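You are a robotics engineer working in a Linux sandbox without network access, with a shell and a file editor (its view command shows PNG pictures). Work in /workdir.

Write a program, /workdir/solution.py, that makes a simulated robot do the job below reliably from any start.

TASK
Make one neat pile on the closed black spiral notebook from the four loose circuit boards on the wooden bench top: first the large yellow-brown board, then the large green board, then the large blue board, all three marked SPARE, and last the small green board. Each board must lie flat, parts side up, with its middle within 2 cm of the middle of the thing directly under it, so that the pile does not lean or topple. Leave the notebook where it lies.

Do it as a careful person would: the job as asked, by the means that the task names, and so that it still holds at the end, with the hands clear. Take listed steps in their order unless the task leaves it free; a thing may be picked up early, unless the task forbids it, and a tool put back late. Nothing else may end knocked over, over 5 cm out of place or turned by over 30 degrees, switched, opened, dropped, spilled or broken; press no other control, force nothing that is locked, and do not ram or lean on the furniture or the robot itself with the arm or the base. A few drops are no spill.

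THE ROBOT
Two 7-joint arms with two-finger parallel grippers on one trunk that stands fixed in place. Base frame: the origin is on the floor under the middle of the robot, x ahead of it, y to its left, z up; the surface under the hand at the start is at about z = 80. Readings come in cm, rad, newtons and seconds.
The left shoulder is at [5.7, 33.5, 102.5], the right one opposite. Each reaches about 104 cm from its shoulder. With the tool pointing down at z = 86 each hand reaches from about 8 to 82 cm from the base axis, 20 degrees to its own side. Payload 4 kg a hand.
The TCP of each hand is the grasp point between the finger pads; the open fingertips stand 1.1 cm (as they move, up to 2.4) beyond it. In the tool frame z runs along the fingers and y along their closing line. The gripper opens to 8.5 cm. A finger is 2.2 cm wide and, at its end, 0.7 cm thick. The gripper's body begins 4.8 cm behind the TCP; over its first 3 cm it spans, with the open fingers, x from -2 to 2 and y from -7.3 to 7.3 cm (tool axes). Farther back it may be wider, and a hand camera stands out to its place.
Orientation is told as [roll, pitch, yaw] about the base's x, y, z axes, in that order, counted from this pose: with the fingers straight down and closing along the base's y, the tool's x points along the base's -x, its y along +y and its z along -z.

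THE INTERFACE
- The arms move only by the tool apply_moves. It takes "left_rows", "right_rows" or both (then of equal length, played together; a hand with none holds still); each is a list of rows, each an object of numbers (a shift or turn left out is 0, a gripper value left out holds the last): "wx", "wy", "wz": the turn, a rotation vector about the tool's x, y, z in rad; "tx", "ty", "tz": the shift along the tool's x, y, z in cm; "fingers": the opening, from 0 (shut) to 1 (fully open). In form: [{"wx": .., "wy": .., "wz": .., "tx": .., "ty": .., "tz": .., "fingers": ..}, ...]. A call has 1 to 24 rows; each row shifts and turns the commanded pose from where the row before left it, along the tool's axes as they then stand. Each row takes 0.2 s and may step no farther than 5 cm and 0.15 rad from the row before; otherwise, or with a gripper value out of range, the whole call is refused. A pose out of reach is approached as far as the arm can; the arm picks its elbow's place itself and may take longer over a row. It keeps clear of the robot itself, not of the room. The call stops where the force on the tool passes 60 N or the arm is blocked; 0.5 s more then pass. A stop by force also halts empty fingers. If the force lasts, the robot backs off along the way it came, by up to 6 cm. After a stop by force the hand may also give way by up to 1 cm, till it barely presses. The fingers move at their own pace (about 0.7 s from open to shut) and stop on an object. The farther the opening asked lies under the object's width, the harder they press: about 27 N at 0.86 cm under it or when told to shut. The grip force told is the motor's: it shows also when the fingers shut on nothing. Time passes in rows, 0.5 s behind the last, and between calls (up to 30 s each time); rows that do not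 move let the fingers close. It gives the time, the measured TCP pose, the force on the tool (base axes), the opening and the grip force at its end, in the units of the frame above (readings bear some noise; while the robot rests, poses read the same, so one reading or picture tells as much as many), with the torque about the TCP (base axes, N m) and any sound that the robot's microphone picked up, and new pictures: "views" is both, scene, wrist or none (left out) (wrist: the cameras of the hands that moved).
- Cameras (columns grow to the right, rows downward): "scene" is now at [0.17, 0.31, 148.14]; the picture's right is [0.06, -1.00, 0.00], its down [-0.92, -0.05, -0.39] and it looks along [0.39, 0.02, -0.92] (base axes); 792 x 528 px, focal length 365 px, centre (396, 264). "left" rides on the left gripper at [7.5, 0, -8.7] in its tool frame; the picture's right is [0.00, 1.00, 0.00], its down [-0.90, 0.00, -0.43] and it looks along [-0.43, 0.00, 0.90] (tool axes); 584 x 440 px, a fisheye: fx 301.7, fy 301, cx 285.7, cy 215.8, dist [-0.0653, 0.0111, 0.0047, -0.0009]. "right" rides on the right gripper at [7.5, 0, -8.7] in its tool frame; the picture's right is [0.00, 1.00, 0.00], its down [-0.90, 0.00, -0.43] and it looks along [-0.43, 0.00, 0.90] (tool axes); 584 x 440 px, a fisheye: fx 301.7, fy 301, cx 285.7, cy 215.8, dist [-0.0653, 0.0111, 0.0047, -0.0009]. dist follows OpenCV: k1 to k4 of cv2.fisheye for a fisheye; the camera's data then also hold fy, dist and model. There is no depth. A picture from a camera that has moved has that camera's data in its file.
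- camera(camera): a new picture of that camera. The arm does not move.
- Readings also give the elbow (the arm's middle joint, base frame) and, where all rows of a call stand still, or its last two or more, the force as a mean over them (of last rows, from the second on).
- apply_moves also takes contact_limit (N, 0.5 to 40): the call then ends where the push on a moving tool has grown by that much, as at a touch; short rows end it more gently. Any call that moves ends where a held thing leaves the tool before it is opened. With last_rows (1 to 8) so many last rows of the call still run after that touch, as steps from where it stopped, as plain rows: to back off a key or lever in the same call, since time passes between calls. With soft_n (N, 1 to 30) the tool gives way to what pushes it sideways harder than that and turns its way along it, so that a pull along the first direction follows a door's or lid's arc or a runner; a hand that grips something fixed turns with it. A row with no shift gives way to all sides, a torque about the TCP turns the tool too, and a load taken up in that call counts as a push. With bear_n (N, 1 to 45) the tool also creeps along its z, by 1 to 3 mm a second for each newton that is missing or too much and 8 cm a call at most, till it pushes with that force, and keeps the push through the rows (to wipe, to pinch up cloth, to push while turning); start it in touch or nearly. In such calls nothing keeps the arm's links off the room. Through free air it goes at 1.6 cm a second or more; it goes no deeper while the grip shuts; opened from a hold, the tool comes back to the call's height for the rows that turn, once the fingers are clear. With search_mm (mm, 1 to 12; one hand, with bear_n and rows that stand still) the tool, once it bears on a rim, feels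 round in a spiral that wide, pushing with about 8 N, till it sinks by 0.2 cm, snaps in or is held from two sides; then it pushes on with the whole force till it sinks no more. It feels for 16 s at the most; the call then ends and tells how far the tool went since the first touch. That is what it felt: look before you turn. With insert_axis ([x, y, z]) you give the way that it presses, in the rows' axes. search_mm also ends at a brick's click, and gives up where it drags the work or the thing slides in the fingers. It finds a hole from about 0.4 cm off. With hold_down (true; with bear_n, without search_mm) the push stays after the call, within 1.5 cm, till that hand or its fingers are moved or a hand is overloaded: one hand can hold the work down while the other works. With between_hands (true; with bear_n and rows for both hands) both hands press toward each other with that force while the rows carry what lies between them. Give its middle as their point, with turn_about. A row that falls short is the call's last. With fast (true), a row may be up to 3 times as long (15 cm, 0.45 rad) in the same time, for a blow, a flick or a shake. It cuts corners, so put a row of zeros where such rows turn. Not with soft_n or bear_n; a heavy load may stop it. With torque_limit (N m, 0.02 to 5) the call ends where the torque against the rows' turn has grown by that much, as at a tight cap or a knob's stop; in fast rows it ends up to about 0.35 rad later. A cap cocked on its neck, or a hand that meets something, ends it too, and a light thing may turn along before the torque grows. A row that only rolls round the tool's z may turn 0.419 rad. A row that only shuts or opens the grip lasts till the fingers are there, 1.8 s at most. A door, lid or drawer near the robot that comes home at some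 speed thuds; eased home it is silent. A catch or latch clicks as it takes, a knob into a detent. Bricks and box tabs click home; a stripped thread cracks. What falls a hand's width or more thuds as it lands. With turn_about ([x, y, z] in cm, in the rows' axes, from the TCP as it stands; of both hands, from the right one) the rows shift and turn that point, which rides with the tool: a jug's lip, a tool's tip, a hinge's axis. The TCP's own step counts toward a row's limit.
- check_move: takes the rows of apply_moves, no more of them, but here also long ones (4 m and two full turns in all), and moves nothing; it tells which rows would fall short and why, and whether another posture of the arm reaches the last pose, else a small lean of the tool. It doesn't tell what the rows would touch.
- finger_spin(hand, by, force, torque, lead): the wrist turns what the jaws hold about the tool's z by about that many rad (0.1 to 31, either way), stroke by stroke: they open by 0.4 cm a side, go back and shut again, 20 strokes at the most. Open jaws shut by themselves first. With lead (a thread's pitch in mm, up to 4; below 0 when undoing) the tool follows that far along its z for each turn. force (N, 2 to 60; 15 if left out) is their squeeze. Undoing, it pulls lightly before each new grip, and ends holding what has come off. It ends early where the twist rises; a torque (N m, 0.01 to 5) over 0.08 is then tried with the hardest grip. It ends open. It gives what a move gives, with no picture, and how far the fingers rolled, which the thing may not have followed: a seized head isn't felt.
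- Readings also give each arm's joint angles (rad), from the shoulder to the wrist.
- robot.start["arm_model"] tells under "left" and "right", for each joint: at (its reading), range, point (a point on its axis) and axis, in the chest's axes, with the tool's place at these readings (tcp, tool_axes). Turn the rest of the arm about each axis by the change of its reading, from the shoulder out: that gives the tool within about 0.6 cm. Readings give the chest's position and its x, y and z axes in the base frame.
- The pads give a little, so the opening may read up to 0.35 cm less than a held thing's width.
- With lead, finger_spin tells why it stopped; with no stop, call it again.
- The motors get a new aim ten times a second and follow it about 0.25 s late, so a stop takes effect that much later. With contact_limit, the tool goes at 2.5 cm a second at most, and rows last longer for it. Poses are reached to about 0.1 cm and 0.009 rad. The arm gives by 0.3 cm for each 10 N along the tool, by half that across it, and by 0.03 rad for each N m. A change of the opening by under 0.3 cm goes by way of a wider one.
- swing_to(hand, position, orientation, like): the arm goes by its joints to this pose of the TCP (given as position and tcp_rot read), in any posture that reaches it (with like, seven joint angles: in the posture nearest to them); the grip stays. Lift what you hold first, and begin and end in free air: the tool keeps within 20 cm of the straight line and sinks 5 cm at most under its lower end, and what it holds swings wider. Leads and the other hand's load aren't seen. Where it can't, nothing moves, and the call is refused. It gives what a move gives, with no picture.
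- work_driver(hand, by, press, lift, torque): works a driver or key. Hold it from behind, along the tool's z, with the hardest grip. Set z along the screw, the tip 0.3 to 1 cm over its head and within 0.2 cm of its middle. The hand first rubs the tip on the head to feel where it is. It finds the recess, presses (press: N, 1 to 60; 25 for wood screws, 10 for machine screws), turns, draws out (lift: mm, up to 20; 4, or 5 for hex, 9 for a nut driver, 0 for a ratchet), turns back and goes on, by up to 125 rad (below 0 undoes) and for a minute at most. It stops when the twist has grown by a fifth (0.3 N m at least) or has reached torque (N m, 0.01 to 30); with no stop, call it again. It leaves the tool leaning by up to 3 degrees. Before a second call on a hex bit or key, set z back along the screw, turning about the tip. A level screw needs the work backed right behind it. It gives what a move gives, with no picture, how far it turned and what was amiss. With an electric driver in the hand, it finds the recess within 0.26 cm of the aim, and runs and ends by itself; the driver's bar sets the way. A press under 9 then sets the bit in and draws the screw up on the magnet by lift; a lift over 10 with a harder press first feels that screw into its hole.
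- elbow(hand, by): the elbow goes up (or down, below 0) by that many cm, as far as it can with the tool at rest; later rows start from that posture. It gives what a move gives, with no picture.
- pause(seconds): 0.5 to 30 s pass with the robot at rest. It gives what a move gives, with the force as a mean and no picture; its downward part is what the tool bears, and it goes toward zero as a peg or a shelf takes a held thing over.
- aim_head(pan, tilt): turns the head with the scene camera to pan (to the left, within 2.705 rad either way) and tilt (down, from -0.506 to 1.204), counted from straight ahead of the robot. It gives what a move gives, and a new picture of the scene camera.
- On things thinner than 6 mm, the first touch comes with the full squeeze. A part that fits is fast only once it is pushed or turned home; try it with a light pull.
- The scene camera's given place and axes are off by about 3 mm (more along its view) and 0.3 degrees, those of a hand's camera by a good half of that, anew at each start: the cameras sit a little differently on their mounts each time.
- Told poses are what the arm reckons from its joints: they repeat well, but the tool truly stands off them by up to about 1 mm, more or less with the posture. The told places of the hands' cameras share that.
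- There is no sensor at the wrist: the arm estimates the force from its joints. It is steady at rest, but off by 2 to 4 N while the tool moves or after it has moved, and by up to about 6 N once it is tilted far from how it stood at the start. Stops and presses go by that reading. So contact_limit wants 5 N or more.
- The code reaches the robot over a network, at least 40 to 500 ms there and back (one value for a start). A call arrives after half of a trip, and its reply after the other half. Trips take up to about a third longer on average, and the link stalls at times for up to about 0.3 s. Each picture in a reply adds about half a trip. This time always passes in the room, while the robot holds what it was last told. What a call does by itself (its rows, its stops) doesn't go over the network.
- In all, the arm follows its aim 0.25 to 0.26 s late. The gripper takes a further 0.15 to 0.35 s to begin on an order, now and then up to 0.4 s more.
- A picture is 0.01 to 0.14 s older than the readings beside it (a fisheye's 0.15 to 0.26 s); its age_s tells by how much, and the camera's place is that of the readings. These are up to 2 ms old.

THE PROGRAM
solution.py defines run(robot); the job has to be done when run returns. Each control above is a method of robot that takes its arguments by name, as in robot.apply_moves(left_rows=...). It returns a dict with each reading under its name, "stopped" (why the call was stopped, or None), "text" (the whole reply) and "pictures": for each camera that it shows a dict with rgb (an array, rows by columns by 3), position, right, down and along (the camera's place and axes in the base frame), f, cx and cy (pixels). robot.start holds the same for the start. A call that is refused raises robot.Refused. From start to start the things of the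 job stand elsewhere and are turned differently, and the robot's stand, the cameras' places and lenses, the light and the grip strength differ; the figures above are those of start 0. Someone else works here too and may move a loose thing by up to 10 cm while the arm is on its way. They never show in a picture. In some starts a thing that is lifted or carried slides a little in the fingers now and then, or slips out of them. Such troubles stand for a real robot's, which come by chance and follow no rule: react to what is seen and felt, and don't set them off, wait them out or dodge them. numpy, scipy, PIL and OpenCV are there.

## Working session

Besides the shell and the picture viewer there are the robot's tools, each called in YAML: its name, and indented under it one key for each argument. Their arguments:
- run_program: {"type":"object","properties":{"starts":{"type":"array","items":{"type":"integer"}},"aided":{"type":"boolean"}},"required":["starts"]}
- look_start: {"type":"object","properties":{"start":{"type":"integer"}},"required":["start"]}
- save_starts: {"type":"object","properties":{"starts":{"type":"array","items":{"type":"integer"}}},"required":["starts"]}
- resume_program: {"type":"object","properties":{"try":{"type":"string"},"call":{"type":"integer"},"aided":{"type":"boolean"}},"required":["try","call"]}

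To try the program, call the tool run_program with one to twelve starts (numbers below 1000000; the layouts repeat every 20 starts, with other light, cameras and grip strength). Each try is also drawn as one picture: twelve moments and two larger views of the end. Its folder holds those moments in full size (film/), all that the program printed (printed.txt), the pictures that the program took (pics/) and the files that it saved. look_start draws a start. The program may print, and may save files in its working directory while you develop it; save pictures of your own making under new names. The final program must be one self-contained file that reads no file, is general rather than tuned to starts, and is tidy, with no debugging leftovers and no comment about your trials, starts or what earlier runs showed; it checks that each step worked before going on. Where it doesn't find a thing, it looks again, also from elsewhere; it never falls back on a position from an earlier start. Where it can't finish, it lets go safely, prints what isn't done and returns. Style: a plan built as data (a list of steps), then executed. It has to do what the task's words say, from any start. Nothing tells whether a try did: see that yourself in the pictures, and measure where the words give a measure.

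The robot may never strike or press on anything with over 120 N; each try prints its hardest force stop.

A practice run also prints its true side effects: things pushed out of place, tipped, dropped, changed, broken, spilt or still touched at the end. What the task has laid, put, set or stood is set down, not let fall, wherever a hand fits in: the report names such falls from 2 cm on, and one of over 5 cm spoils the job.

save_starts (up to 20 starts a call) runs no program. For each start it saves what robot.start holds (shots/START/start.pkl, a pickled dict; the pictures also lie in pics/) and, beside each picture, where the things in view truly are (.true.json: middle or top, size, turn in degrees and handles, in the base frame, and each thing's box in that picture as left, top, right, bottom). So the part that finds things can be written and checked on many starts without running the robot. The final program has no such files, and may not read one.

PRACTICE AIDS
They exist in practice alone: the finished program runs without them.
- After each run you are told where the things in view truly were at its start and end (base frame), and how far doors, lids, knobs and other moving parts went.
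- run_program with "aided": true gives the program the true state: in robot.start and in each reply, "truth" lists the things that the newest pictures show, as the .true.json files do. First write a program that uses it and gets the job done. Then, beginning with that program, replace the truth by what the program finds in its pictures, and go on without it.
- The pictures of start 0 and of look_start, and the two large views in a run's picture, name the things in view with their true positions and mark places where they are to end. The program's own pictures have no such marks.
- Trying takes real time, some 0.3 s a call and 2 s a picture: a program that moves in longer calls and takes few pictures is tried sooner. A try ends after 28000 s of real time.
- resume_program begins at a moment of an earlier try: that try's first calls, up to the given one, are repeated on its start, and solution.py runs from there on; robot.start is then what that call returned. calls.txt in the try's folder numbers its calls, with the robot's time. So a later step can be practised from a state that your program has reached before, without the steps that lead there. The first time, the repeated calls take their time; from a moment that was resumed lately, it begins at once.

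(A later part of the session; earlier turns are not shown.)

```bash
cd /workdir && sed -n '/INJECT small/,$p' runs/012_start3/dev.txt | cut -c1-190; echo ======; sed -n '/INJECT small/,$p' runs/012_start1/dev.txt | cut -c1-170
```

```text
INJECT small green board 0.35 row 5 of 14 opening 0.00
Setback: injected drop
  rest right True [-0.82, 0.524, -1.25, 1.412, 0.49, 1.555, 2.749] None
  v48 c147 t268 spot/inspect   blue   seen 1.00 o 0.98 p 0.90 @ 42.5   1.9 84.85  -59 t0.7 err  0.05 -0.01  0.12 yaw  0.4 tilt 0.7/1
  v49 c149 t271 spot/inspect   small  seen 1.00 o 1.00 p 0.82 @ 41.1 -11.9 80.75   19 t10.5 err  0.12  0.03 -0.08 yaw -0.7 tilt 10.5/12
  v50 c151 t273 spot/reach_for small  seen 0.60 o 0.92 p 0.55 @ 41.2 -11.9 80.90   20 t12.2 err  0.13 -0.02  0.07 yaw -0.3 tilt 12.2/12
  v50 c151 t273 search/spot    small  seen 0.60 o 0.92 p 0.55 @ 41.2 -11.9 80.91   20 t12.4 err  0.12 -0.02  0.07 yaw -0.2 tilt 12.4/12
  v50 c151 t273 search/spot    small  seen 0.71 o 0.77 p 0.62 @ 40.6 -15.6 74.68  -67 t18.6 err -0.51 -3.76 -6.18 yaw -87.0 tilt 18.6/12
  v50 c151 t273 search/spot    small  seen 0.71 o 0.79 p 0.63 @ 40.6 -15.7 74.62  113 t18.2 err -0.49 -3.78 -6.24 yaw 92.9 tilt 18.2/12
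  STOP 153 stopped in row 6 (right hand): the force on the tool passed its limit at 60 N (the readings are from after the stop); the commanded pose is now the measured one
Setback: stopped in row 6 (right hand): the force on the tool passed its limit at 60 N (the readings are from after the stop); the commanded pose is now the measured one
  rest right True [-0.822, 0.518, -1.248, 1.415, 0.492, 1.55, 2.747] None
  v51 c157 t289 spot/inspect   blue   seen 1.00 o 0.95 p 0.90 @ 42.7   2.0 84.88  -59 t0.7 err  0.30  0.09  0.15 yaw  0.5 tilt 0.7/1
  v52 c159 t293 spot/inspect   small  seen 1.00 o 0.26 p 0.36 @ 42.2 -15.1 73.66  114 t22.4 err  0.13 -3.77 -7.42 yaw 92.6 tilt 22.4/15
  v52 c159 t293 search/spot    small  seen 1.00 o 0.95 p 0.64 @ 42.0 -11.4 81.03   20 t14.3 err  0.06 -0.03 -0.01 yaw -0.6 tilt 14.3/15
  v52 c159 t293 search/spot    small  seen 1.00 o 0.95 p 0.59 @ 42.0 -11.4 81.04   20 t14.6 err  0.07 -0.04 -0.01 yaw -0.6 tilt 14.6/15
  v53 c161 t295 spot/inspect   small  seen 1.00 o 1.00 p 0.77 @ 42.0 -11.4 80.98   20 t13.4 err  0.01 -0.03 -0.06 yaw -0.5 tilt 13.4/15
  v54 c163 t298 spot/reach_for small  seen 0.62 o 0.87 p 0.50 @ 42.0 -11.4 81.06   21 t14.5 err  0.06 -0.05  0.02 yaw -0.1 tilt 14.5/15
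  v54 c163 t298 search/spot    small  seen 0.62 o 0.87 p 0.50 @ 42.0 -11.5 80.97   21 t13.9 err  0.09 -0.08 -0.08 yaw -0.4 tilt 13.9/15
  v54 c163 t298 search/spot    small  seen 0.70 o 0.82 p 0.65 @ 41.9 -15.2 74.38  -68 t15.8 err -0.07 -3.82 -6.67 yaw -88.8 tilt 15.8/15
  v54 c163 t298 search/spot    small  seen 0.70 o 0.83 p 0.67 @ 41.9 -15.1 74.55  113 t18.5 err -0.12 -3.75 -6.51 yaw 92.4 tilt 18.5/15
Setback: the right hand fell short of its aim
  rest right True [-0.824, 0.522, -1.257, 1.417, 0.497, 1.552, 2.74] None
  v55 c169 t316 spot/inspect   blue   seen 1.00 o 0.99 p 0.91 @ 42.7   2.0 84.83  -58 t0.8 err  0.31  0.08  0.10 yaw  0.5 tilt 0.8/1
  v56 c171 t320 spot/inspect   small  seen 1.00 o 0.27 p 0.41 @ 40.8 -15.4 73.90  113 t20.6 err -0.62 -3.93 -7.07 yaw 90.9 tilt 20.6/13
  v56 c171 t320 search/spot    small  seen 1.00 o 0.99 p 1.00 @ 41.4 -11.5 80.88   22 t11.9 err  0.02  0.01 -0.06 yaw -0.4 tilt 11.9/13
  v56 c171 t320 search/spot    small  seen 1.00 o 0.99 p 1.00 @ 41.4 -11.5 80.88   22 t12.0 err  0.02  0.01 -0.05 yaw -0.4 tilt 12.0/13
  v57 c173 t323 spot/reach_for small  seen 0.60 o 0.94 p 0.55 @ 41.4 -11.5 80.93   22 t13.4 err  0.01  0.00 -0.01 yaw -0.1 tilt 13.4/13
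  v57 c173 t323 search/spot    small  seen 0.62 o 0.96 p 0.55 @ 41.4 -11.9 80.15   19 t7.0 err  0.14 -0.30 -0.77 yaw -3.4 tilt 7.0/13
  v57 c173 t323 search/spot    small  seen 0.70 o 0.82 p 0.65 @ 41.2 -15.3 74.33  -65 t16.6 err -0.23 -3.82 -6.62 yaw -87.2 tilt 16.6/13
  v57 c173 t323 search/spot    small  seen 0.70 o 0.85 p 0.68 @ 41.1 -15.2 74.51  115 t18.1 err -0.28 -3.75 -6.45 yaw 92.8 tilt 18.1/13
Setback: the right hand fell short of its aim
  rest right True [-0.82, 0.524, -1.25, 1.412, 0.492, 1.553, 2.745] None
  v58 c179 t343 spot/inspect   blue   seen 1.00 o 0.98 p 0.93 @ 42.7   2.0 84.87  -59 t0.6 err  0.20  0.07  0.14 yaw  0.5 tilt 0.6/1
  v59 c181 t347 spot/inspect   small  seen 1.00 o 0.27 p 0.50 @ 41.5 -15.0 74.59  116 t25.0 err -0.09 -3.72 -6.40 yaw 91.5 tilt 25.0/14
  v59 c181 t347 search/spot    small  seen 1.00 o 0.98 p 0.86 @ 41.5 -11.2 80.95   24 t13.2 err  0.09  0.08  0.01 yaw -0.1 tilt 13.2/14
  v60 c183 t349 spot/inspect   small  seen 1.00 o 1.00 p 0.68 @ 41.6 -11.3 80.87   24 t12.5 err  0.12  0.06 -0.07 yaw -0.2 tilt 12.5/14
  v61 c185 t352 spot/reach_for small  seen 0.62 o 0.94 p 0.55 @ 41.7 -11.8 79.96   21 t7.0 err  0.31 -0.37 -0.97 yaw -3.4 tilt 7.0/14
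  v61 c185 t352 search/spot    small  seen 0.62 o 0.94 p 0.55 @ 41.7 -11.8 79.97   21 t7.0 err  0.30 -0.37 -0.95 yaw -3.4 tilt 7.0/14
  v61 c185 t352 search/spot    small  seen 0.70 o 0.88 p 0.71 @ 41.6 -15.1 74.54  -63 t18.9 err  0.09 -3.78 -6.43 yaw -86.9 tilt 18.9/14
  v61 c185 t352 search/spot    small  seen 0.70 o 0.88 p 0.71 @ 41.6 -15.0 74.58  117 t19.2 err  0.08 -3.76 -6.38 yaw 93.1 tilt 19.2/14
  STOP 188 stopped in row 7 (right hand): the force on the tool passed its limit at 60 N (the readings are from after the stop); the commanded pose is now the measured one
Setback: stopped in row 7 (right hand): the force on the tool passed its limit at 60 N (the readings are from after the stop); the commanded pose is now the measured one
  rest right True [-0.817, 0.517, -1.232, 1.41, 0.48, 1.55, 2.759] None
  v62 c192 t382 spot/inspect   blue   seen 1.00 o 0.95 p 0.91 @ 42.7   2.0 84.84  -59 t0.9 err  0.21  0.09  0.12 yaw  0.4 tilt 0.9/1
  v63 c194 t386 spot/inspect   small  seen 1.00 o 0.27 p 0.18 @ 41.4 -14.9 74.10  -64 t21.8 err -0.14 -3.67 -6.88 yaw -88.3 tilt 21.8/14
  v63 c194 t386 search/spot    small  seen 1.00 o 0.98 p 0.95 @ 41.6 -11.2 80.94   24 t12.9 err  0.13  0.07  0.00 yaw -0.1 tilt 12.9/14
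  v63 c194 t386 search/spot    small  seen 1.00 o 0.98 p 0.45 @ 41.6 -11.2 80.93 -156 t13.5 err  0.13  0.04 -0.01 yaw 179.7 tilt 13.5/14
  v64 c196 t389 spot/reach_for small  seen 0.60 o 0.92 p 0.55 @ 41.5 -11.3 81.03   24 t14.1 err  0.09  0.02  0.09 yaw  0.1 tilt 14.1/14
  v64 c196 t389 search/spot    small  seen 0.62 o 0.92 p 0.55 @ 41.6 -11.7 80.21   21 t7.8 err  0.24 -0.29 -0.72 yaw -2.9 tilt 7.8/14
  v64 c196 t389 search/spot    small  seen 0.62 o 0.98 p 0.46 @ 41.6 -11.8 80.01 -156 t14.8 err  0.13 -0.41 -0.94 yaw -179.7 tilt 14.8/14
  v64 c196 t389 search/spot    small  seen 0.70 o 0.80 p 0.64 @ 41.5 -14.9 74.65  -63 t20.7 err  0.01 -3.64 -6.32 yaw -86.9 tilt 20.7/14
  v64 c196 t389 search/spot    small  seen 0.70 o 0.75 p 0.60 @ 41.5 -14.8 74.89  114 t14.1 err  0.05 -3.52 -6.05 yaw 90.3 tilt 14.1/14
  STOP 199 stopped in row 7 (right hand): the force on the tool passed its limit at 60 N (the readings are from after the stop); the commanded pose is now the measured one
Setback: stopped in row 7 (right hand): the force on the tool passed its limit at 60 N (the readings are from after the stop); the commanded pose is now the measured one
  rest right True [-0.817, 0.52, -1.244, 1.414, 0.492, 1.552, 2.745] None
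  v65 c203 t419 spot/inspect   blue   seen 1.00 o 0.95 p 0.90 @ 42.7   2.0 84.85  -59 t0.8 err  0.20  0.10  0.13 yaw  0.4 tilt 0.8/1
  v66 c205 t423 spot/inspect   small  seen 1.00 o 0.26 p 0.09 @ 41.4 -15.1 74.23  -66 t22.9 err -0.13 -3.88 -6.75 yaw -89.6 tilt 22.9/14
  v66 c205 t423 search/spot    small  seen 1.00 o 0.99 p 1.00 @ 41.6 -11.2 80.94   24 t12.9 err  0.11  0.09 -0.00 yaw -0.2 tilt 12.9/14
  v66 c205 t423 search/spot    small  seen 1.00 o 0.99 p 1.00 @ 41.6 -11.2 80.93   24 t12.9 err  0.11  0.09 -0.01 yaw -0.2 tilt 12.9/14
  v67 c207 t426 spot/reach_for small  seen 0.63 o 0.89 p 0.50 @ 41.6 -11.8 80.17   21 t7.8 err  0.23 -0.34 -0.76 yaw -3.0 tilt 7.8/14
  v67 c207 t426 search/spot    small  seen 0.64 o 0.89 p 0.55 @ 41.7 -11.9 79.99   20 t7.5 err  0.28 -0.41 -0.94 yaw -3.6 tilt 7.5/14
  v67 c207 t426 search/spot    small  seen 0.63 o 0.93 p 0.74 @ 41.6 -11.8 79.96 -155 t15.4 err  0.11 -0.48 -0.99 yaw -179.4 tilt 15.4/14
  v67 c207 t426 search/spot    small  seen 0.70 o 0.85 p 0.68 @ 41.5 -15.1 74.63  -63 t18.8 err  0.04 -3.82 -6.33 yaw -87.1 tilt 18.8/14
  v67 c207 t426 search/spot    small  seen 0.70 o 0.85 p 0.68 @ 41.5 -15.1 74.64  117 t18.7 err  0.03 -3.82 -6.32 yaw 93.0 tilt 18.7/14
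  v68 c210 t430 spot/reach_for small  seen 0.86 o 1.00 p 0.32 @ 41.5 -11.2 81.09 -156 t12.8 err  0.10  0.12  0.15 yaw 179.6 tilt 12.8/14
  v68 c210 t430 search/spot    small  seen 0.87 o 1.00 p 0.68 @ 41.6 -11.2 81.04   24 t14.0 err  0.10  0.09  0.09 yaw  0.1 tilt 14.0/14
  v69 c213 t433 spot/reach_for small  seen 0.60 o 0.88 p 0.55 @ 41.5 -11.2 81.09   25 t14.3 err  0.08  0.06  0.14 yaw  0.6 tilt 14.3/14
  v69 c213 t433 search/spot    small  seen 0.63 o 0.91 p 0.59 @ 41.7 -11.7 80.25   22 t7.5 err  0.26 -0.25 -0.67 yaw -2.3 tilt 7.5/14
  v69 c213 t433 search/spot    small  seen 0.71 o 0.85 p 0.68 @ 41.6 -14.8 74.71  -63 t18.8 err  0.14 -3.54 -6.25 yaw -87.0 tilt 18.8/14
  v69 c213 t433 search/spot    small  seen 0.71 o 0.85 p 0.68 @ 41.6 -14.8 74.71  117 t18.7 err  0.14 -3.54 -6.26 yaw 92.9 tilt 18.7/14
  STOP 216 stopped in row 7 (right hand): the force on the tool passed its limit at 60 N (the readings are from after the stop); the commanded pose is now the measured one
Setback: stopped in row 7 (right hand): the force on the tool passed its limit at 60 N (the readings are from after the stop); the commanded pose is now the measured one
  rest right True [-0.822, 0.522, -1.251, 1.414, 0.492, 1.55, 2.747] None
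  v70 c220 t464 spot/inspect   blue   seen 1.00 o 0.98 p 0.90 @ 42.7   2.0 84.85  -59 t0.8 err  0.22  0.10  0.13 yaw  0.5 tilt 0.8/1
  v71 c222 t468 spot/inspect   small  seen 1.00 o 0.30 p 0.41 @ 41.1 -14.6 74.15  -65 t23.9 err -0.48 -3.16 -6.83 yaw -88.7 tilt 23.9/14
  v71 c222 t468 search/spot    small  seen 1.00 o 0.99 p 1.00 @ 41.6 -11.2 80.92   24 t13.3 err  0.11  0.10 -0.02 yaw -0.2 tilt 13.3/14
  v71 c222 t468 search/spot    small  seen 1.00 o 0.99 p 1.00 @ 41.6 -11.2 80.92   24 t13.1 err  0.11  0.10 -0.02 yaw -0.2 tilt 13.1/14
  v72 c224 t471 spot/reach_for small  seen 0.63 o 0.83 p 0.64 @ 41.7 -11.7 80.19   21 t7.7 err  0.25 -0.27 -0.74 yaw -2.7 tilt 7.7/14
  v72 c224 t471 search/spot    small  seen 0.63 o 0.85 p 0.64 @ 41.6 -11.7 80.18   21 t7.5 err  0.25 -0.27 -0.74 yaw -2.8 tilt 7.5/14
  v72 c224 t471 search/spot    small  seen 0.70 o 0.85 p 0.68 @ 41.6 -14.9 74.61  -63 t18.3 err  0.10 -3.68 -6.35 yaw -87.5 tilt 18.3/14
  v72 c224 t471 search/spot    small  seen 0.71 o 0.87 p 0.70 @ 41.6 -14.9 74.70  117 t19.4 err  0.07 -3.64 -6.27 yaw 92.8 tilt 19.4/14
Setback: the right hand fell short of its aim
  rest right True [-0.827, 0.522, -1.255, 1.415, 0.49, 1.55, 2.745] None
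  v73 c230 t490 spot/inspect   blue   seen 1.00 o 0.97 p 0.91 @ 42.7   2.0 84.83  -59 t0.7 err  0.21  0.09  0.11 yaw  0.4 tilt 0.7/1
  v74 c232 t493 spot/inspect   small  seen 1.00 o 0.26 p 0.59 @ 41.1 -15.2 74.19  117 t22.1 err -0.20 -3.91 -6.79 yaw 91.8 tilt 22.1/13
  v74 c232 t493 search/spot    small  seen 1.00 o 0.99 p 1.00 @ 41.2 -11.3 80.85   25 t12.0 err  0.10  0.06 -0.08 yaw -0.4 tilt 12.0/13
  v75 c234 t498 spot/reach_for small  seen 0.78 o 0.90 p 0.55 @ 41.4 -11.2 80.89   25 t13.0 err  0.25  0.12 -0.05 yaw  0.1 tilt 13.0/13
  v75 c234 t498 search/spot    small  seen 0.78 o 0.90 p 0.55 @ 41.4 -11.2 80.89   25 t13.0 err  0.25  0.12 -0.05 yaw  0.1 tilt 13.0/13
  v76 c239 t506 pick_up/transfer small  seen 0.72 o 0.79 p 0.63 @ 41.3 -11.2 80.84   25 t13.1 err  0.17  0.08 -0.10 yaw -0.2 tilt 13.1/13
  v77 c242 t510 in_hand/_inh   small  seen 0.50 o 0.91 p 0.73 @ 41.3 -11.3 83.57   25 t13.0 err  0.16  0.07 -0.07 yaw  0.0 tilt 13.0/13
  hold small green handle at 0.19 0.03 -0.45 tilt 2.1 yaw -179.9 w 1.88
  v78 c244 t513 in_hand/_inh   small  seen 0.50 o 0.93 p 0.74 @ 41.9   2.3 88.27   32 t1.1 err  0.15  0.07 -0.05 yaw  1.0 tilt 1.1/3
  hold small green handle at 0.14 0.05 -0.34 tilt 1.4 yaw -179.2 w 1.88
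  v79 c247 t518 in_hand/_inh   small  seen 0.51 o 0.98 p 0.78 @ 41.9   2.4 86.41   30 t1.9 err  0.15  0.03 -0.01 yaw -0.6 tilt 1.9/1
  hold small green handle at 0.12 0.03 -0.24 tilt 0.8 yaw 179.6 w 1.88
  v80 c252 t524 spot/inspect   small  seen 1.00 o 0.95 p 0.77 @ 42.0   2.4 86.45   31 t1.3 err  0.26  0.07  0.03 yaw -0.2 tilt 1.3/1
  v80 c252 t524 check_base/stack blue   seen 1.00 o 0.97 p 0.70 @ 42.7   2.0 84.91  -59 t0.7 err  0.22  0.07  0.18 yaw  0.5 tilt 0.7/1
  rest right True [-0.82, 0.518, -1.244, 1.414, 0.49, 1.55, 2.747] None
The four boards are piled on the notebook.
END 0.22 t0 z82.2 | 1.12 t2 z83.9 | 0.76 t1 z85.6 | 0.81 t1 z87.2
======
INJECT small green board 0.35 row 4 of 14 opening 0.00
Setback: injected drop
  rest right True [-0.817, 0.524, -1.25, 1.412, 0.497, 1.555, 2.742] None
  v54 c165 t263 spot/inspect   small  seen 1.00 o 0.86 p 0.64 @ 44.5 -13.7 80.72  -38 t19.1 err -0.02  0.00 -0.04 yaw  0.3 tilt 19.1/15
  v54 c165 t263 search/spot    small  seen 1.00 o 0.86 p 0.64 @ 44.5 -13.7 80.72  -38 t19.3 err -0.03  0.00 -0.04 yaw  0.4 tilt 19.3/15
  v54 c165 t263 search/spot    small  seen 1.00 o 0.87 p 0.64 @ 44.5 -13.7 80.73  -38 t19.1 err -0.02  0.00 -0.04 yaw  0.3 tilt 19.1/15
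  v54 c165 t263 check_base/stack blue   seen 0.56 o 0.88 p 0.89 @ 44.2  -3.6 84.88  -35 t1.1 err  0.08  0.18  0.16 yaw  0.1 tilt 1.1/1
  v55 c167 t265 spot/reach_for small  seen 0.63 o 0.91 p 0.55 @ 44.5 -13.8 80.64  -35 t18.8 err -0.02 -0.13 -0.12 yaw  2.6 tilt 18.8/15
  v55 c167 t265 search/spot    small  seen 0.63 o 0.91 p 0.55 @ 44.5 -13.8 80.64  -35 t18.8 err -0.02 -0.13 -0.12 yaw  2.6 tilt 18.8/15
  v55 c167 t265 search/spot    small  seen 0.69 o 0.64 p 0.52 @ 41.3 -13.7 75.87   55 t13.9 err -3.25  0.37 -4.87 yaw 93.3 tilt 13.9/15
  v55 c167 t265 search/spot    small  seen 0.67 o 0.66 p 0.52 @ 41.4 -13.7 76.64 -124 t17.9 err -3.14  0.38 -4.12 yaw -86.5 tilt 17.9/15
  v56 c172 t272 pick_up/transfer small  seen 0.56 o 0.79 p 0.63 @ 41.3 -12.1 80.26  -36 t23.9 err -3.21  1.50 -0.53 yaw  1.5 tilt 23.9/15
Setback: the small green board is not between the fingers
  rest right True [-0.829, 0.525, -1.267, 1.417, 0.501, 1.553, 2.738] None
  v57 c177 t289 spot/inspect   blue   seen 1.00 o 0.95 p 0.84 @ 44.2  -3.6 84.91  -35 t1.0 err  0.11  0.20  0.18 yaw  0.2 tilt 1.0/1
  v58 c179 t293 spot/inspect   small  seen 1.00 o 0.95 p 0.73 @ 44.6 -13.6 80.76  -37 t17.4 err  0.03  0.08  0.01 yaw  0.6 tilt 17.4/15
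  v59 c181 t295 spot/reach_for small  seen 0.60 o 0.90 p 0.45 @ 44.4 -13.9 80.51  -36 t21.6 err -0.17 -0.22 -0.27 yaw  2.1 tilt 21.6/15
  v59 c181 t295 search/spot    small  seen 0.60 o 0.90 p 0.45 @ 44.4 -13.9 80.51  -36 t21.6 err -0.17 -0.22 -0.27 yaw  2.2 tilt 21.6/15
  v59 c181 t295 search/spot    small  seen 0.67 o 0.67 p 0.54 @ 40.9 -14.0 75.61 -124 t12.4 err -3.58  0.02 -5.13 yaw -85.9 tilt 12.4/15
  v60 c186 t302 pick_up/transfer small  seen 0.44 o 0.97 p 0.41 @ 44.3 -13.9 80.18  -36 t18.3 err -0.23 -0.21 -0.58 yaw  1.4 tilt 18.3/16
Setback: the small green board is not between the fingers
  rest right True [-0.866, 0.639, -1.466, 1.415, 0.634, 1.628, 2.608] None
  v61 c191 t319 spot/inspect   blue   seen 1.00 o 0.95 p 0.84 @ 44.2  -3.6 84.87  -35 t0.9 err  0.10  0.23  0.15 yaw  0.2 tilt 0.9/1
  v62 c193 t322 spot/inspect   small  seen 1.00 o 0.94 p 0.73 @ 44.6 -13.6 80.76  -37 t17.9 err  0.06  0.07  0.00 yaw  0.1 tilt 17.9/16
  v63 c195 t325 spot/reach_for small  seen 0.60 o 0.90 p 0.50 @ 44.5 -13.9 80.54  -35 t21.6 err -0.11 -0.20 -0.23 yaw  1.5 tilt 21.6/16
  v63 c195 t325 search/spot    small  seen 0.60 o 0.90 p 0.50 @ 44.5 -13.9 80.54  -35 t21.6 err -0.11 -0.20 -0.23 yaw  1.5 tilt 21.6/16
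  v63 c195 t325 search/spot    small  seen 0.67 o 0.66 p 0.52 @ 41.2 -14.0 76.47   57 t17.8 err -3.37  0.12 -4.28 yaw 93.6 tilt 17.8/16
  v63 c195 t325 search/spot    small  seen 0.67 o 0.71 p 0.57 @ 41.0 -14.0 75.59 -124 t12.5 err -3.51  0.06 -5.15 yaw -86.5 tilt 12.5/16
  v64 c200 t332 pick_up/transfer small  seen 0.43 o 0.97 p 0.55 @ 44.4 -13.9 80.39  -35 t19.9 err -0.16 -0.23 -0.37 yaw  1.8 tilt 19.9/16
  v65 c203 t335 in_hand/_inh   small  seen 0.52 o 0.96 p 0.76 @ 44.5 -13.6 84.15  -38 t15.1 err  0.00  0.17  0.10 yaw -0.6 tilt 15.1/16
  hold small green handle at -0.30 -0.10 -0.18 tilt 6.6 yaw 88.2 w 1.60
  v66 c205 t340 in_hand/_inh   small  seen 0.48 o 0.98 p 0.78 @ 43.3  -3.5 88.07 -124 t5.0 err  0.12  0.20  0.15 yaw -1.0 tilt 5.0/5
  hold small green handle at -0.28 -0.20 -0.18 tilt 1.9 yaw 88.7 w 1.60
  v67 c208 t344 in_hand/_inh   small  seen 0.51 o 1.00 p 0.58 @ 43.3  -3.6 86.62 -123 t0.9 err  0.14  0.19  0.20 yaw  0.6 tilt 0.9/1
  hold small green handle at -0.32 -0.17 -0.11 tilt 2.3 yaw 90.3 w 1.60
  v68 c213 t352 spot/inspect   small  seen 1.00 o 0.99 p 0.64 @ 43.3  -3.6 86.57 -124 t0.3 err  0.07  0.23  0.15 yaw  0.3 tilt 0.3/1
  v68 c213 t352 search/spot    small  seen 1.00 o 0.99 p 0.64 @ 43.3  -3.6 86.57 -124 t0.6 err  0.07  0.24  0.15 yaw  0.3 tilt 0.6/1
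  v68 c213 t352 check_base/stack blue   seen 1.00 o 0.95 p 0.75 @ 44.2  -3.6 84.94  -34 t0.8 err  0.10  0.13  0.21 yaw -0.1 tilt 0.8/1
  rest right True [-0.82, 0.525, -1.253, 1.412, 0.497, 1.557, 2.744] None
The four boards are piled on the notebook.
END 0.64 t0 z82.2 | 1.10 t2 z83.9 | 0.71 t1 z85.6 | 0.91 t1 z87.2
```

View /workdir/runs/012_start3/film.png

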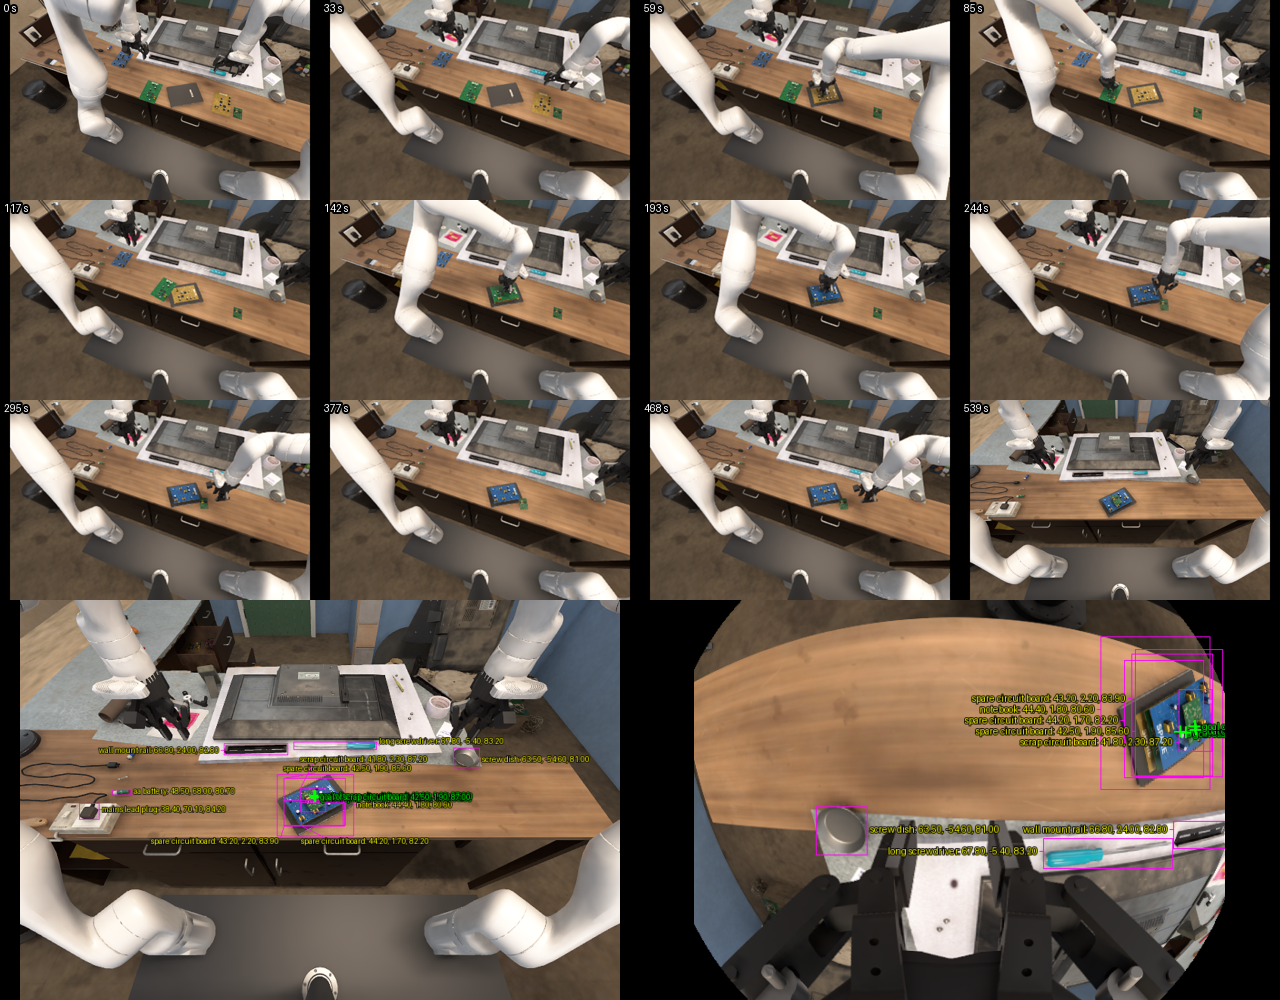

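View /workdir/runs/012_start7/film.png

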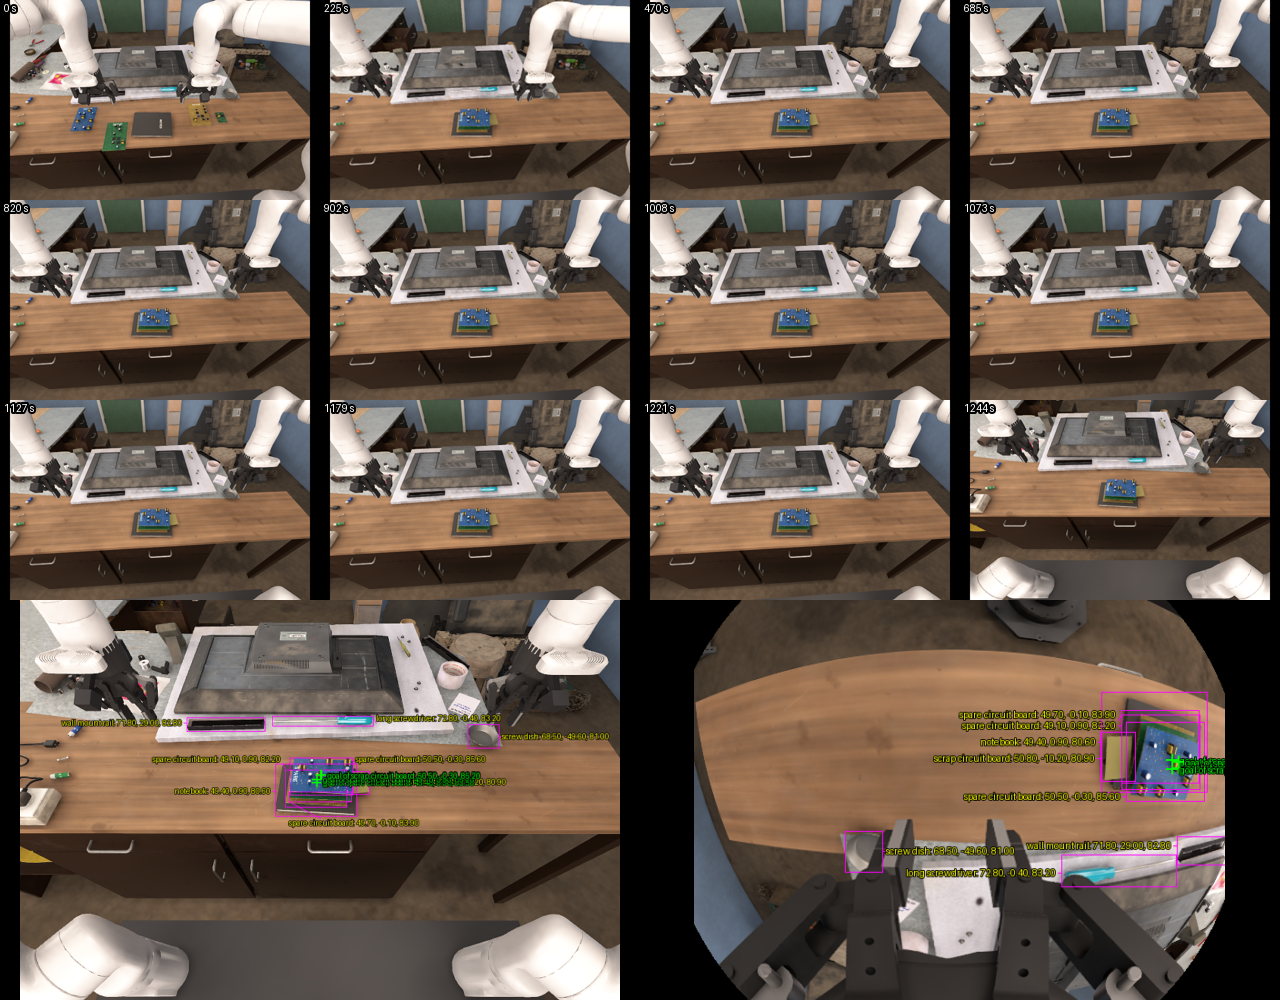

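```bash
cd /workdir && cat show.py explib.py ev1.py; python3 show.py runs/012_start3 49 50 67 75; grep -B12 -E "STOP" runs/012_start2/dev.txt | grep -E "hold|STOP|INJ|pick_up" | cut -c1-150; grep -c "" runs/012_start7/dev.txt; sed -n '/INJECT small/,$p' runs/012_start7/dev.txt | head -30 | cut -c1-170
```

```text
import pickle,sys,importlib.util,numpy as np,cv2
from PIL import Image
sys.path.insert(0,'/workdir')
import final as F
TH={t.name:t for t in (F.NOTEBOOK,F.YELLOW,F.GREEN,F.BLUE,F.SMALL)}
def load(e):
    p=dict(e['pic']);p['rgb']=cv2.imdecode(p['rgb'],1);return F.View(p,e['hand'],e['opening']),p['rgb']
def draw(v,rgb,thing,pose):
    im=cv2.resize(rgb,None,fx=1.3,fy=1.3); fr=cv2.resize(v.free,im.shape[1::-1])
    cs,_=cv2.findContours((fr>.5).astype(np.uint8),cv2.RETR_LIST,cv2.CHAIN_APPROX_NONE); cv2.drawContours(im,cs,-1,(0,255,255),1)
    if thing is not None:
        for q in v.project(F.apply(pose,thing.edges[0])): cv2.circle(im,(int(q[0]*1.3+.65),int(q[1]*1.3+.65)),1,(255,0,0),-1)
    return cv2.resize(im,(700,527),interpolation=cv2.INTER_AREA)
def sheet(ims,out='pics/b.png'):
    n=2 if len(ims)<=4 else 3
    while len(ims)%n: ims.append(ims[0]*0)
    im=np.vstack([np.hstack(ims[i:i+n]) for i in range(0,len(ims),n)])
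    if n==3: im=cv2.resize(im,None,fx=.75,fy=.75,interpolation=cv2.INTER_AREA)
    Image.fromarray(im).save(out)
if __name__=='__main__':
    L=pickle.load(open(f'runs/{sys.argv[1]}/log.pkl','rb')); ims=[]
    for i in sys.argv[2:]:
        e=L[int(i)]; v,rgb=load(e); f=e['fits'][0] if e['fits'] else None
        ims.append(draw(v,rgb,TH[f[0]] if f else None,f[4] if f else None))
    sheet(ims)
import numpy as np, pickle
from scipy.spatial.transform import Rotation as Rot
R0=np.diag([-1.,1,-1])
class A:
    def __init__(s,robot): s.r=robot; s.last=robot.start
    def pose(s,h): return np.array(s.last[h+'_position']), Rot.from_euler('xyz',s.last[h+'_tcp_rot']).as_matrix()@R0
    def go(s,h,p,yaw=0,f=None,step=4.5,pitch=0,roll=0,**kw):
        p0,Ra=s.pose(h); R1=Rot.from_euler('xyz',[roll,pitch,yaw]).as_matrix()@R0
        rv=Rot.from_matrix(Ra.T@R1).as_rotvec(); d=np.array(p)-p0
        n=int(max(1,np.ceil(np.linalg.norm(d)/step),np.ceil(np.linalg.norm(rv)/.14)))
        rows=[];R=Ra
        for i in range(n):
            t=R.T@d/n; w=rv/n
            row=dict(tx=t[0],ty=t[1],tz=t[2],wx=w[0],wy=w[1],wz=w[2])
            row={k:float(v) for k,v in row.items()}
            if f is not None: row['fingers']=f
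            rows.append(row); R=R@Rot.from_rotvec(w).as_matrix()
        while rows:
            k=dict(kw)
            if len(rows)>24: k.pop('views',None)
            s.last=s.r.apply_moves(**{h+'_rows':rows[:24]},**k); rows=rows[24:]
            if s.last['stopped']: break
        return s.last
# refit every logged view from a perturbed true-ish pose
from show import *
import glob,collections,time
rng=np.random.default_rng(0)
st=collections.defaultdict(list);bad=[]
t0=time.time()
for run in sys.argv[1:]:
  for f in sorted(glob.glob(f'runs/{run}*/log.pkl')):
    for i,e in enumerate(pickle.load(open(f,'rb'))):
        if not e['fits'] or not e['truth'] or 'find' in e['fits'][0][5]: continue
        name,pose,_,level,_,ch=e['fits'][0]; th=TH[name]
        T=e['truth']; T=T['things'] if isinstance(T,dict) else T
        nm={'notebook':'notebook','small green board':'scrap'}.get(name,'spare c')
        T=[t for t in T if nm in t['name']]
        if not T: continue
        c=F.apply(pose,(0,0,th.top/2)); t=min(T,key=lambda t:np.linalg.norm(c-t['centre']))
        if np.linalg.norm(c-t['centre'])>1.3: continue
        v,rgb=load(e)
        for pert in (0,1):
            g=F.nudged(pose,pert*rng.uniform(-1,1,6)*[.8,.8,0 if level else .4,0 if level else .08,0 if level else .08,.06])
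            s=v.fit(th,g); er=F.apply(s.pose,(0,0,th.top/2))-t['centre']; et=np.degrees(F.tilt(s.pose))-t['tilt']
            st[(name[:11],ch[0]+'/'+ch[1][:4] if ch[0]=='spot' else 'close',pert)].append((np.hypot(*er[:2]),abs(er[2]),abs(et),s.outline,s.parts,s.sure))
            if not s.sure or np.hypot(*er[:2])>.55 or abs(er[2])>.6 or abs(et)>3.5: bad.append('%s v%d %s %s p%d o%.2f p%.2f sure%d %s %.1f'%(f.split('/')[1],i,name[:11],ch[0],pert,s.outline,s.parts,s.sure,er.round(2),et))
for k,a in sorted(st.items()):
    a=np.array(a,float)
    if k[2]: print(k,len(a),'xy %.2f/%.2f z %.2f/%.2f tilt %.1f/%.1f o %.2f/%.2f p %.2f/%.2f'%(np.median(a[:,0]),a[:,0].max(),np.median(a[:,1]),a[:,1].max(),np.median(a[:,2]),a[:,2].max(),np.median(a[:,3]),a[:,3].min(),np.median(a[:,4]),a[:,4].min()))
print(len(bad),'bad',time.time()-t0);print('\n'.join(bad[:25]))
  hold large blue  handle at 0.06 0.03 -0.32 tilt 0.2 yaw -0.2 w 1.88
  hold large blue  handle at 0.05 0.04 -0.30 tilt 0.2 yaw -0.2 w 1.88
INJECT large blue board 0.65 row 7 of 19 opening 0.00
  v32 c96 t153 pick_up/transfer blue   seen 0.62 o 0.91 p 0.85 @ 42.0  13.4 81.16   14 t10.5 err  0.11 -0.03 -0.18 yaw  0.3 tilt 10.5/11
  hold large blue  handle at 0.02 0.05 -0.31 tilt 0.4 yaw 0.2 w 1.88
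  STOP 100 stopped in row 8 (left hand): the held thing left the tool; the commanded pose is now the measured one
  hold large blue  handle at 0.04 0.07 -0.21 tilt 0.7 yaw 0.5 w 1.88
  v48 c145 t231 pick_up/transfer small  seen 0.76 o 1.00 p 0.80 @ 38.8 -47.6 80.14    4 t0.8 err  0.01 -0.03  0.12 yaw -0.1 tilt 0.8/0
  hold small green handle at 0.04 -0.04 -0.19 tilt 0.6 yaw -0.4 w 1.93
  STOP 149 stopped in row 14 (right hand): the held thing left the tool; the commanded pose is now the measured one
250
INJECT small green board 0.35 row 4 of 9 opening 0.00
Setback: injected drop
  rest right True [-0.817, 0.515, -1.243, 1.414, 0.489, 1.552, 2.749] None
  v48 c145 t192 spot/inspect   small  seen 1.00 o 0.42 p 0.36 @ 46.4  -3.4 79.12   -4 t4.9 err -4.37  6.80 -1.01 yaw 169.5 tilt 4.9/178
  rest right True [-0.822, 0.529, -1.26, 1.41, 0.499, 1.557, 2.74] None
  rest left True [-0.82, 0.513, -1.234, 1.415, 0.48, 1.543, 2.765] None
  rest right True [-0.824, 0.515, -1.241, 1.415, 0.485, 1.546, 2.756] None
  rest left True [-0.817, 0.513, -1.232, 1.414, 0.482, 1.546, 2.761] None
  rest right True [-0.826, 0.52, -1.251, 1.414, 0.489, 1.55, 2.752] None
  rest left True [-0.853, 0.606, -1.407, 1.414, 0.597, 1.607, 2.653] None
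  v57 c172 t237 spot/inspect   small  seen 1.00 o 0.20 p 0.41 @ 50.2  11.2 84.69 -168 t29.7 err -0.29 21.22  4.47 yaw  4.8 tilt 29.7/178
  rest right True [-0.819, 0.511, -1.23, 1.415, 0.476, 1.545, 2.761] None
  rest left True [-0.853, 0.583, -1.37, 1.415, 0.565, 1.588, 2.681] None
  rest right True [-0.817, 0.518, -1.241, 1.41, 0.489, 1.553, 2.752] None
  rest left True [-0.845, 0.571, -1.344, 1.412, 0.552, 1.581, 2.688] None
  v65 c193 t273 spot/inspect   small  seen 1.00 o 0.53 p 0.36 @ 45.8  -4.6 84.33  -87 t26.1 err -5.37  5.71  4.13 yaw 85.5 tilt 26.1/178
  rest right True [-0.822, 0.518, -1.243, 1.414, 0.485, 1.548, 2.751] None
  rest left True [-0.834, 0.543, -1.292, 1.415, 0.517, 1.562, 2.723] None
  rest right True [-0.827, 0.52, -1.253, 1.415, 0.489, 1.548, 2.749] None
  rest left True [-0.829, 0.534, -1.272, 1.412, 0.504, 1.559, 2.735] None
  rest right True [-0.815, 0.513, -1.23, 1.412, 0.482, 1.548, 2.758] None
  rest left True [-0.853, 0.609, -1.417, 1.417, 0.607, 1.611, 2.637] None
  v74 c220 t318 spot/inspect   small  seen 1.00 o 0.38 p 0.32 @ 53.1   1.8 79.30  164 t7.2 err  2.31 11.88 -0.83 yaw -22.7 tilt 7.2/178
  rest right True [-0.827, 0.525, -1.264, 1.417, 0.499, 1.552, 2.738] None
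  v78 c227 t331 spot/inspect   small  seen 1.00 o 0.37 p 0.14 @ 46.5 -10.3 89.31  176 t17.0 err -4.15  0.10  9.16 yaw -11.3 tilt 17.0/178
  rest right True [-0.827, 0.525, -1.258, 1.415, 0.494, 1.552, 2.745] None
Setback: there is no clear view of the small green board
  v82 c234 t344 spot/inspect   small  seen 1.00 o 0.57 p 0.32 @ 49.2   4.0 82.30    3 t21.7 err -1.42 14.02  2.12 yaw 176.4 tilt 21.7/178
  rest right True [-0.82, 0.527, -1.26, 1.414, 0.501, 1.557, 2.735] None
  v86 c241 t357 spot/inspect   small  seen 1.00 o 0.59 p 0.32 @ 48.4   3.7 79.30   -2 t14.6 err -2.39 13.70 -0.84 yaw 171.2 tilt 14.6/178Traceback (most recent call last):
  File "/workdir/show.py", line 21, in <module>
    L=pickle.load(open(f'runs/{sys.argv[1]}/log.pkl','rb')); ims=[]
                  ~~~~^^^^^^^^^^^^^^^^^^^^^^^^^^^^^^^^^^^^
FileNotFoundError: [Errno 2] No such file or directory: 'runs/runs/012_start3/log.pkl'
```

View /workdir/pics/b.png

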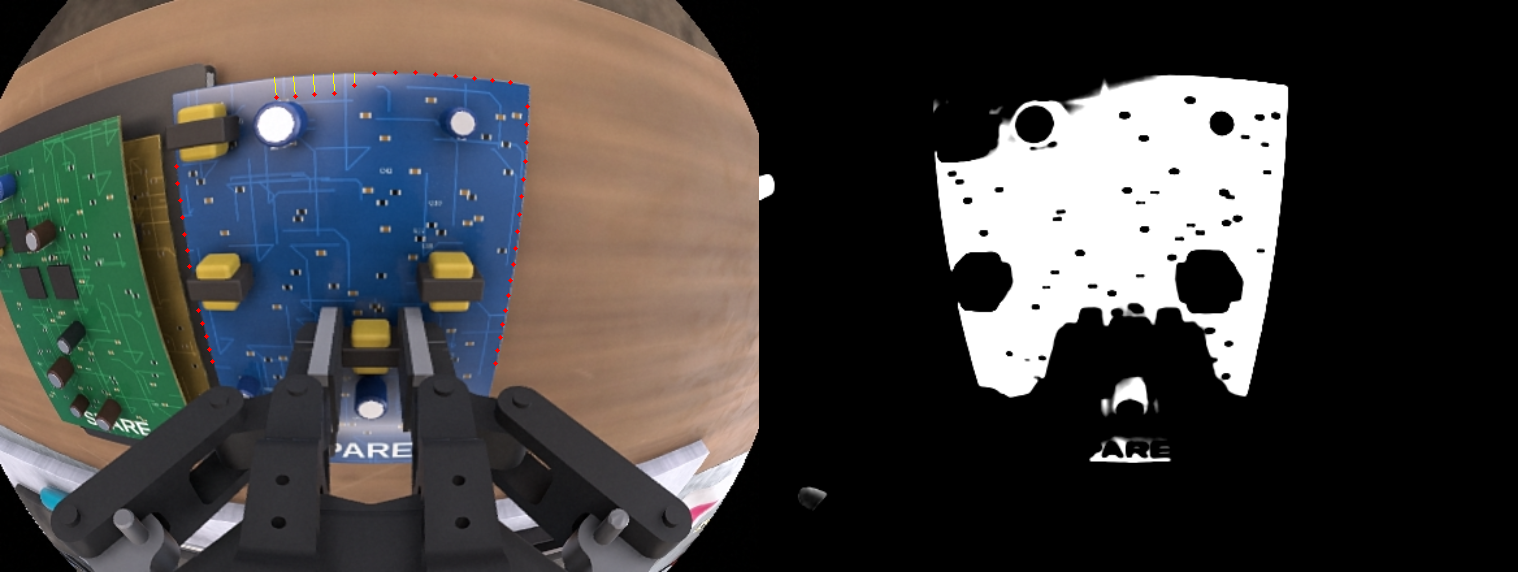

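```bash
cd /workdir && python3 show.py 012_start3 49 50 67 75
```

```text
(no output)
```

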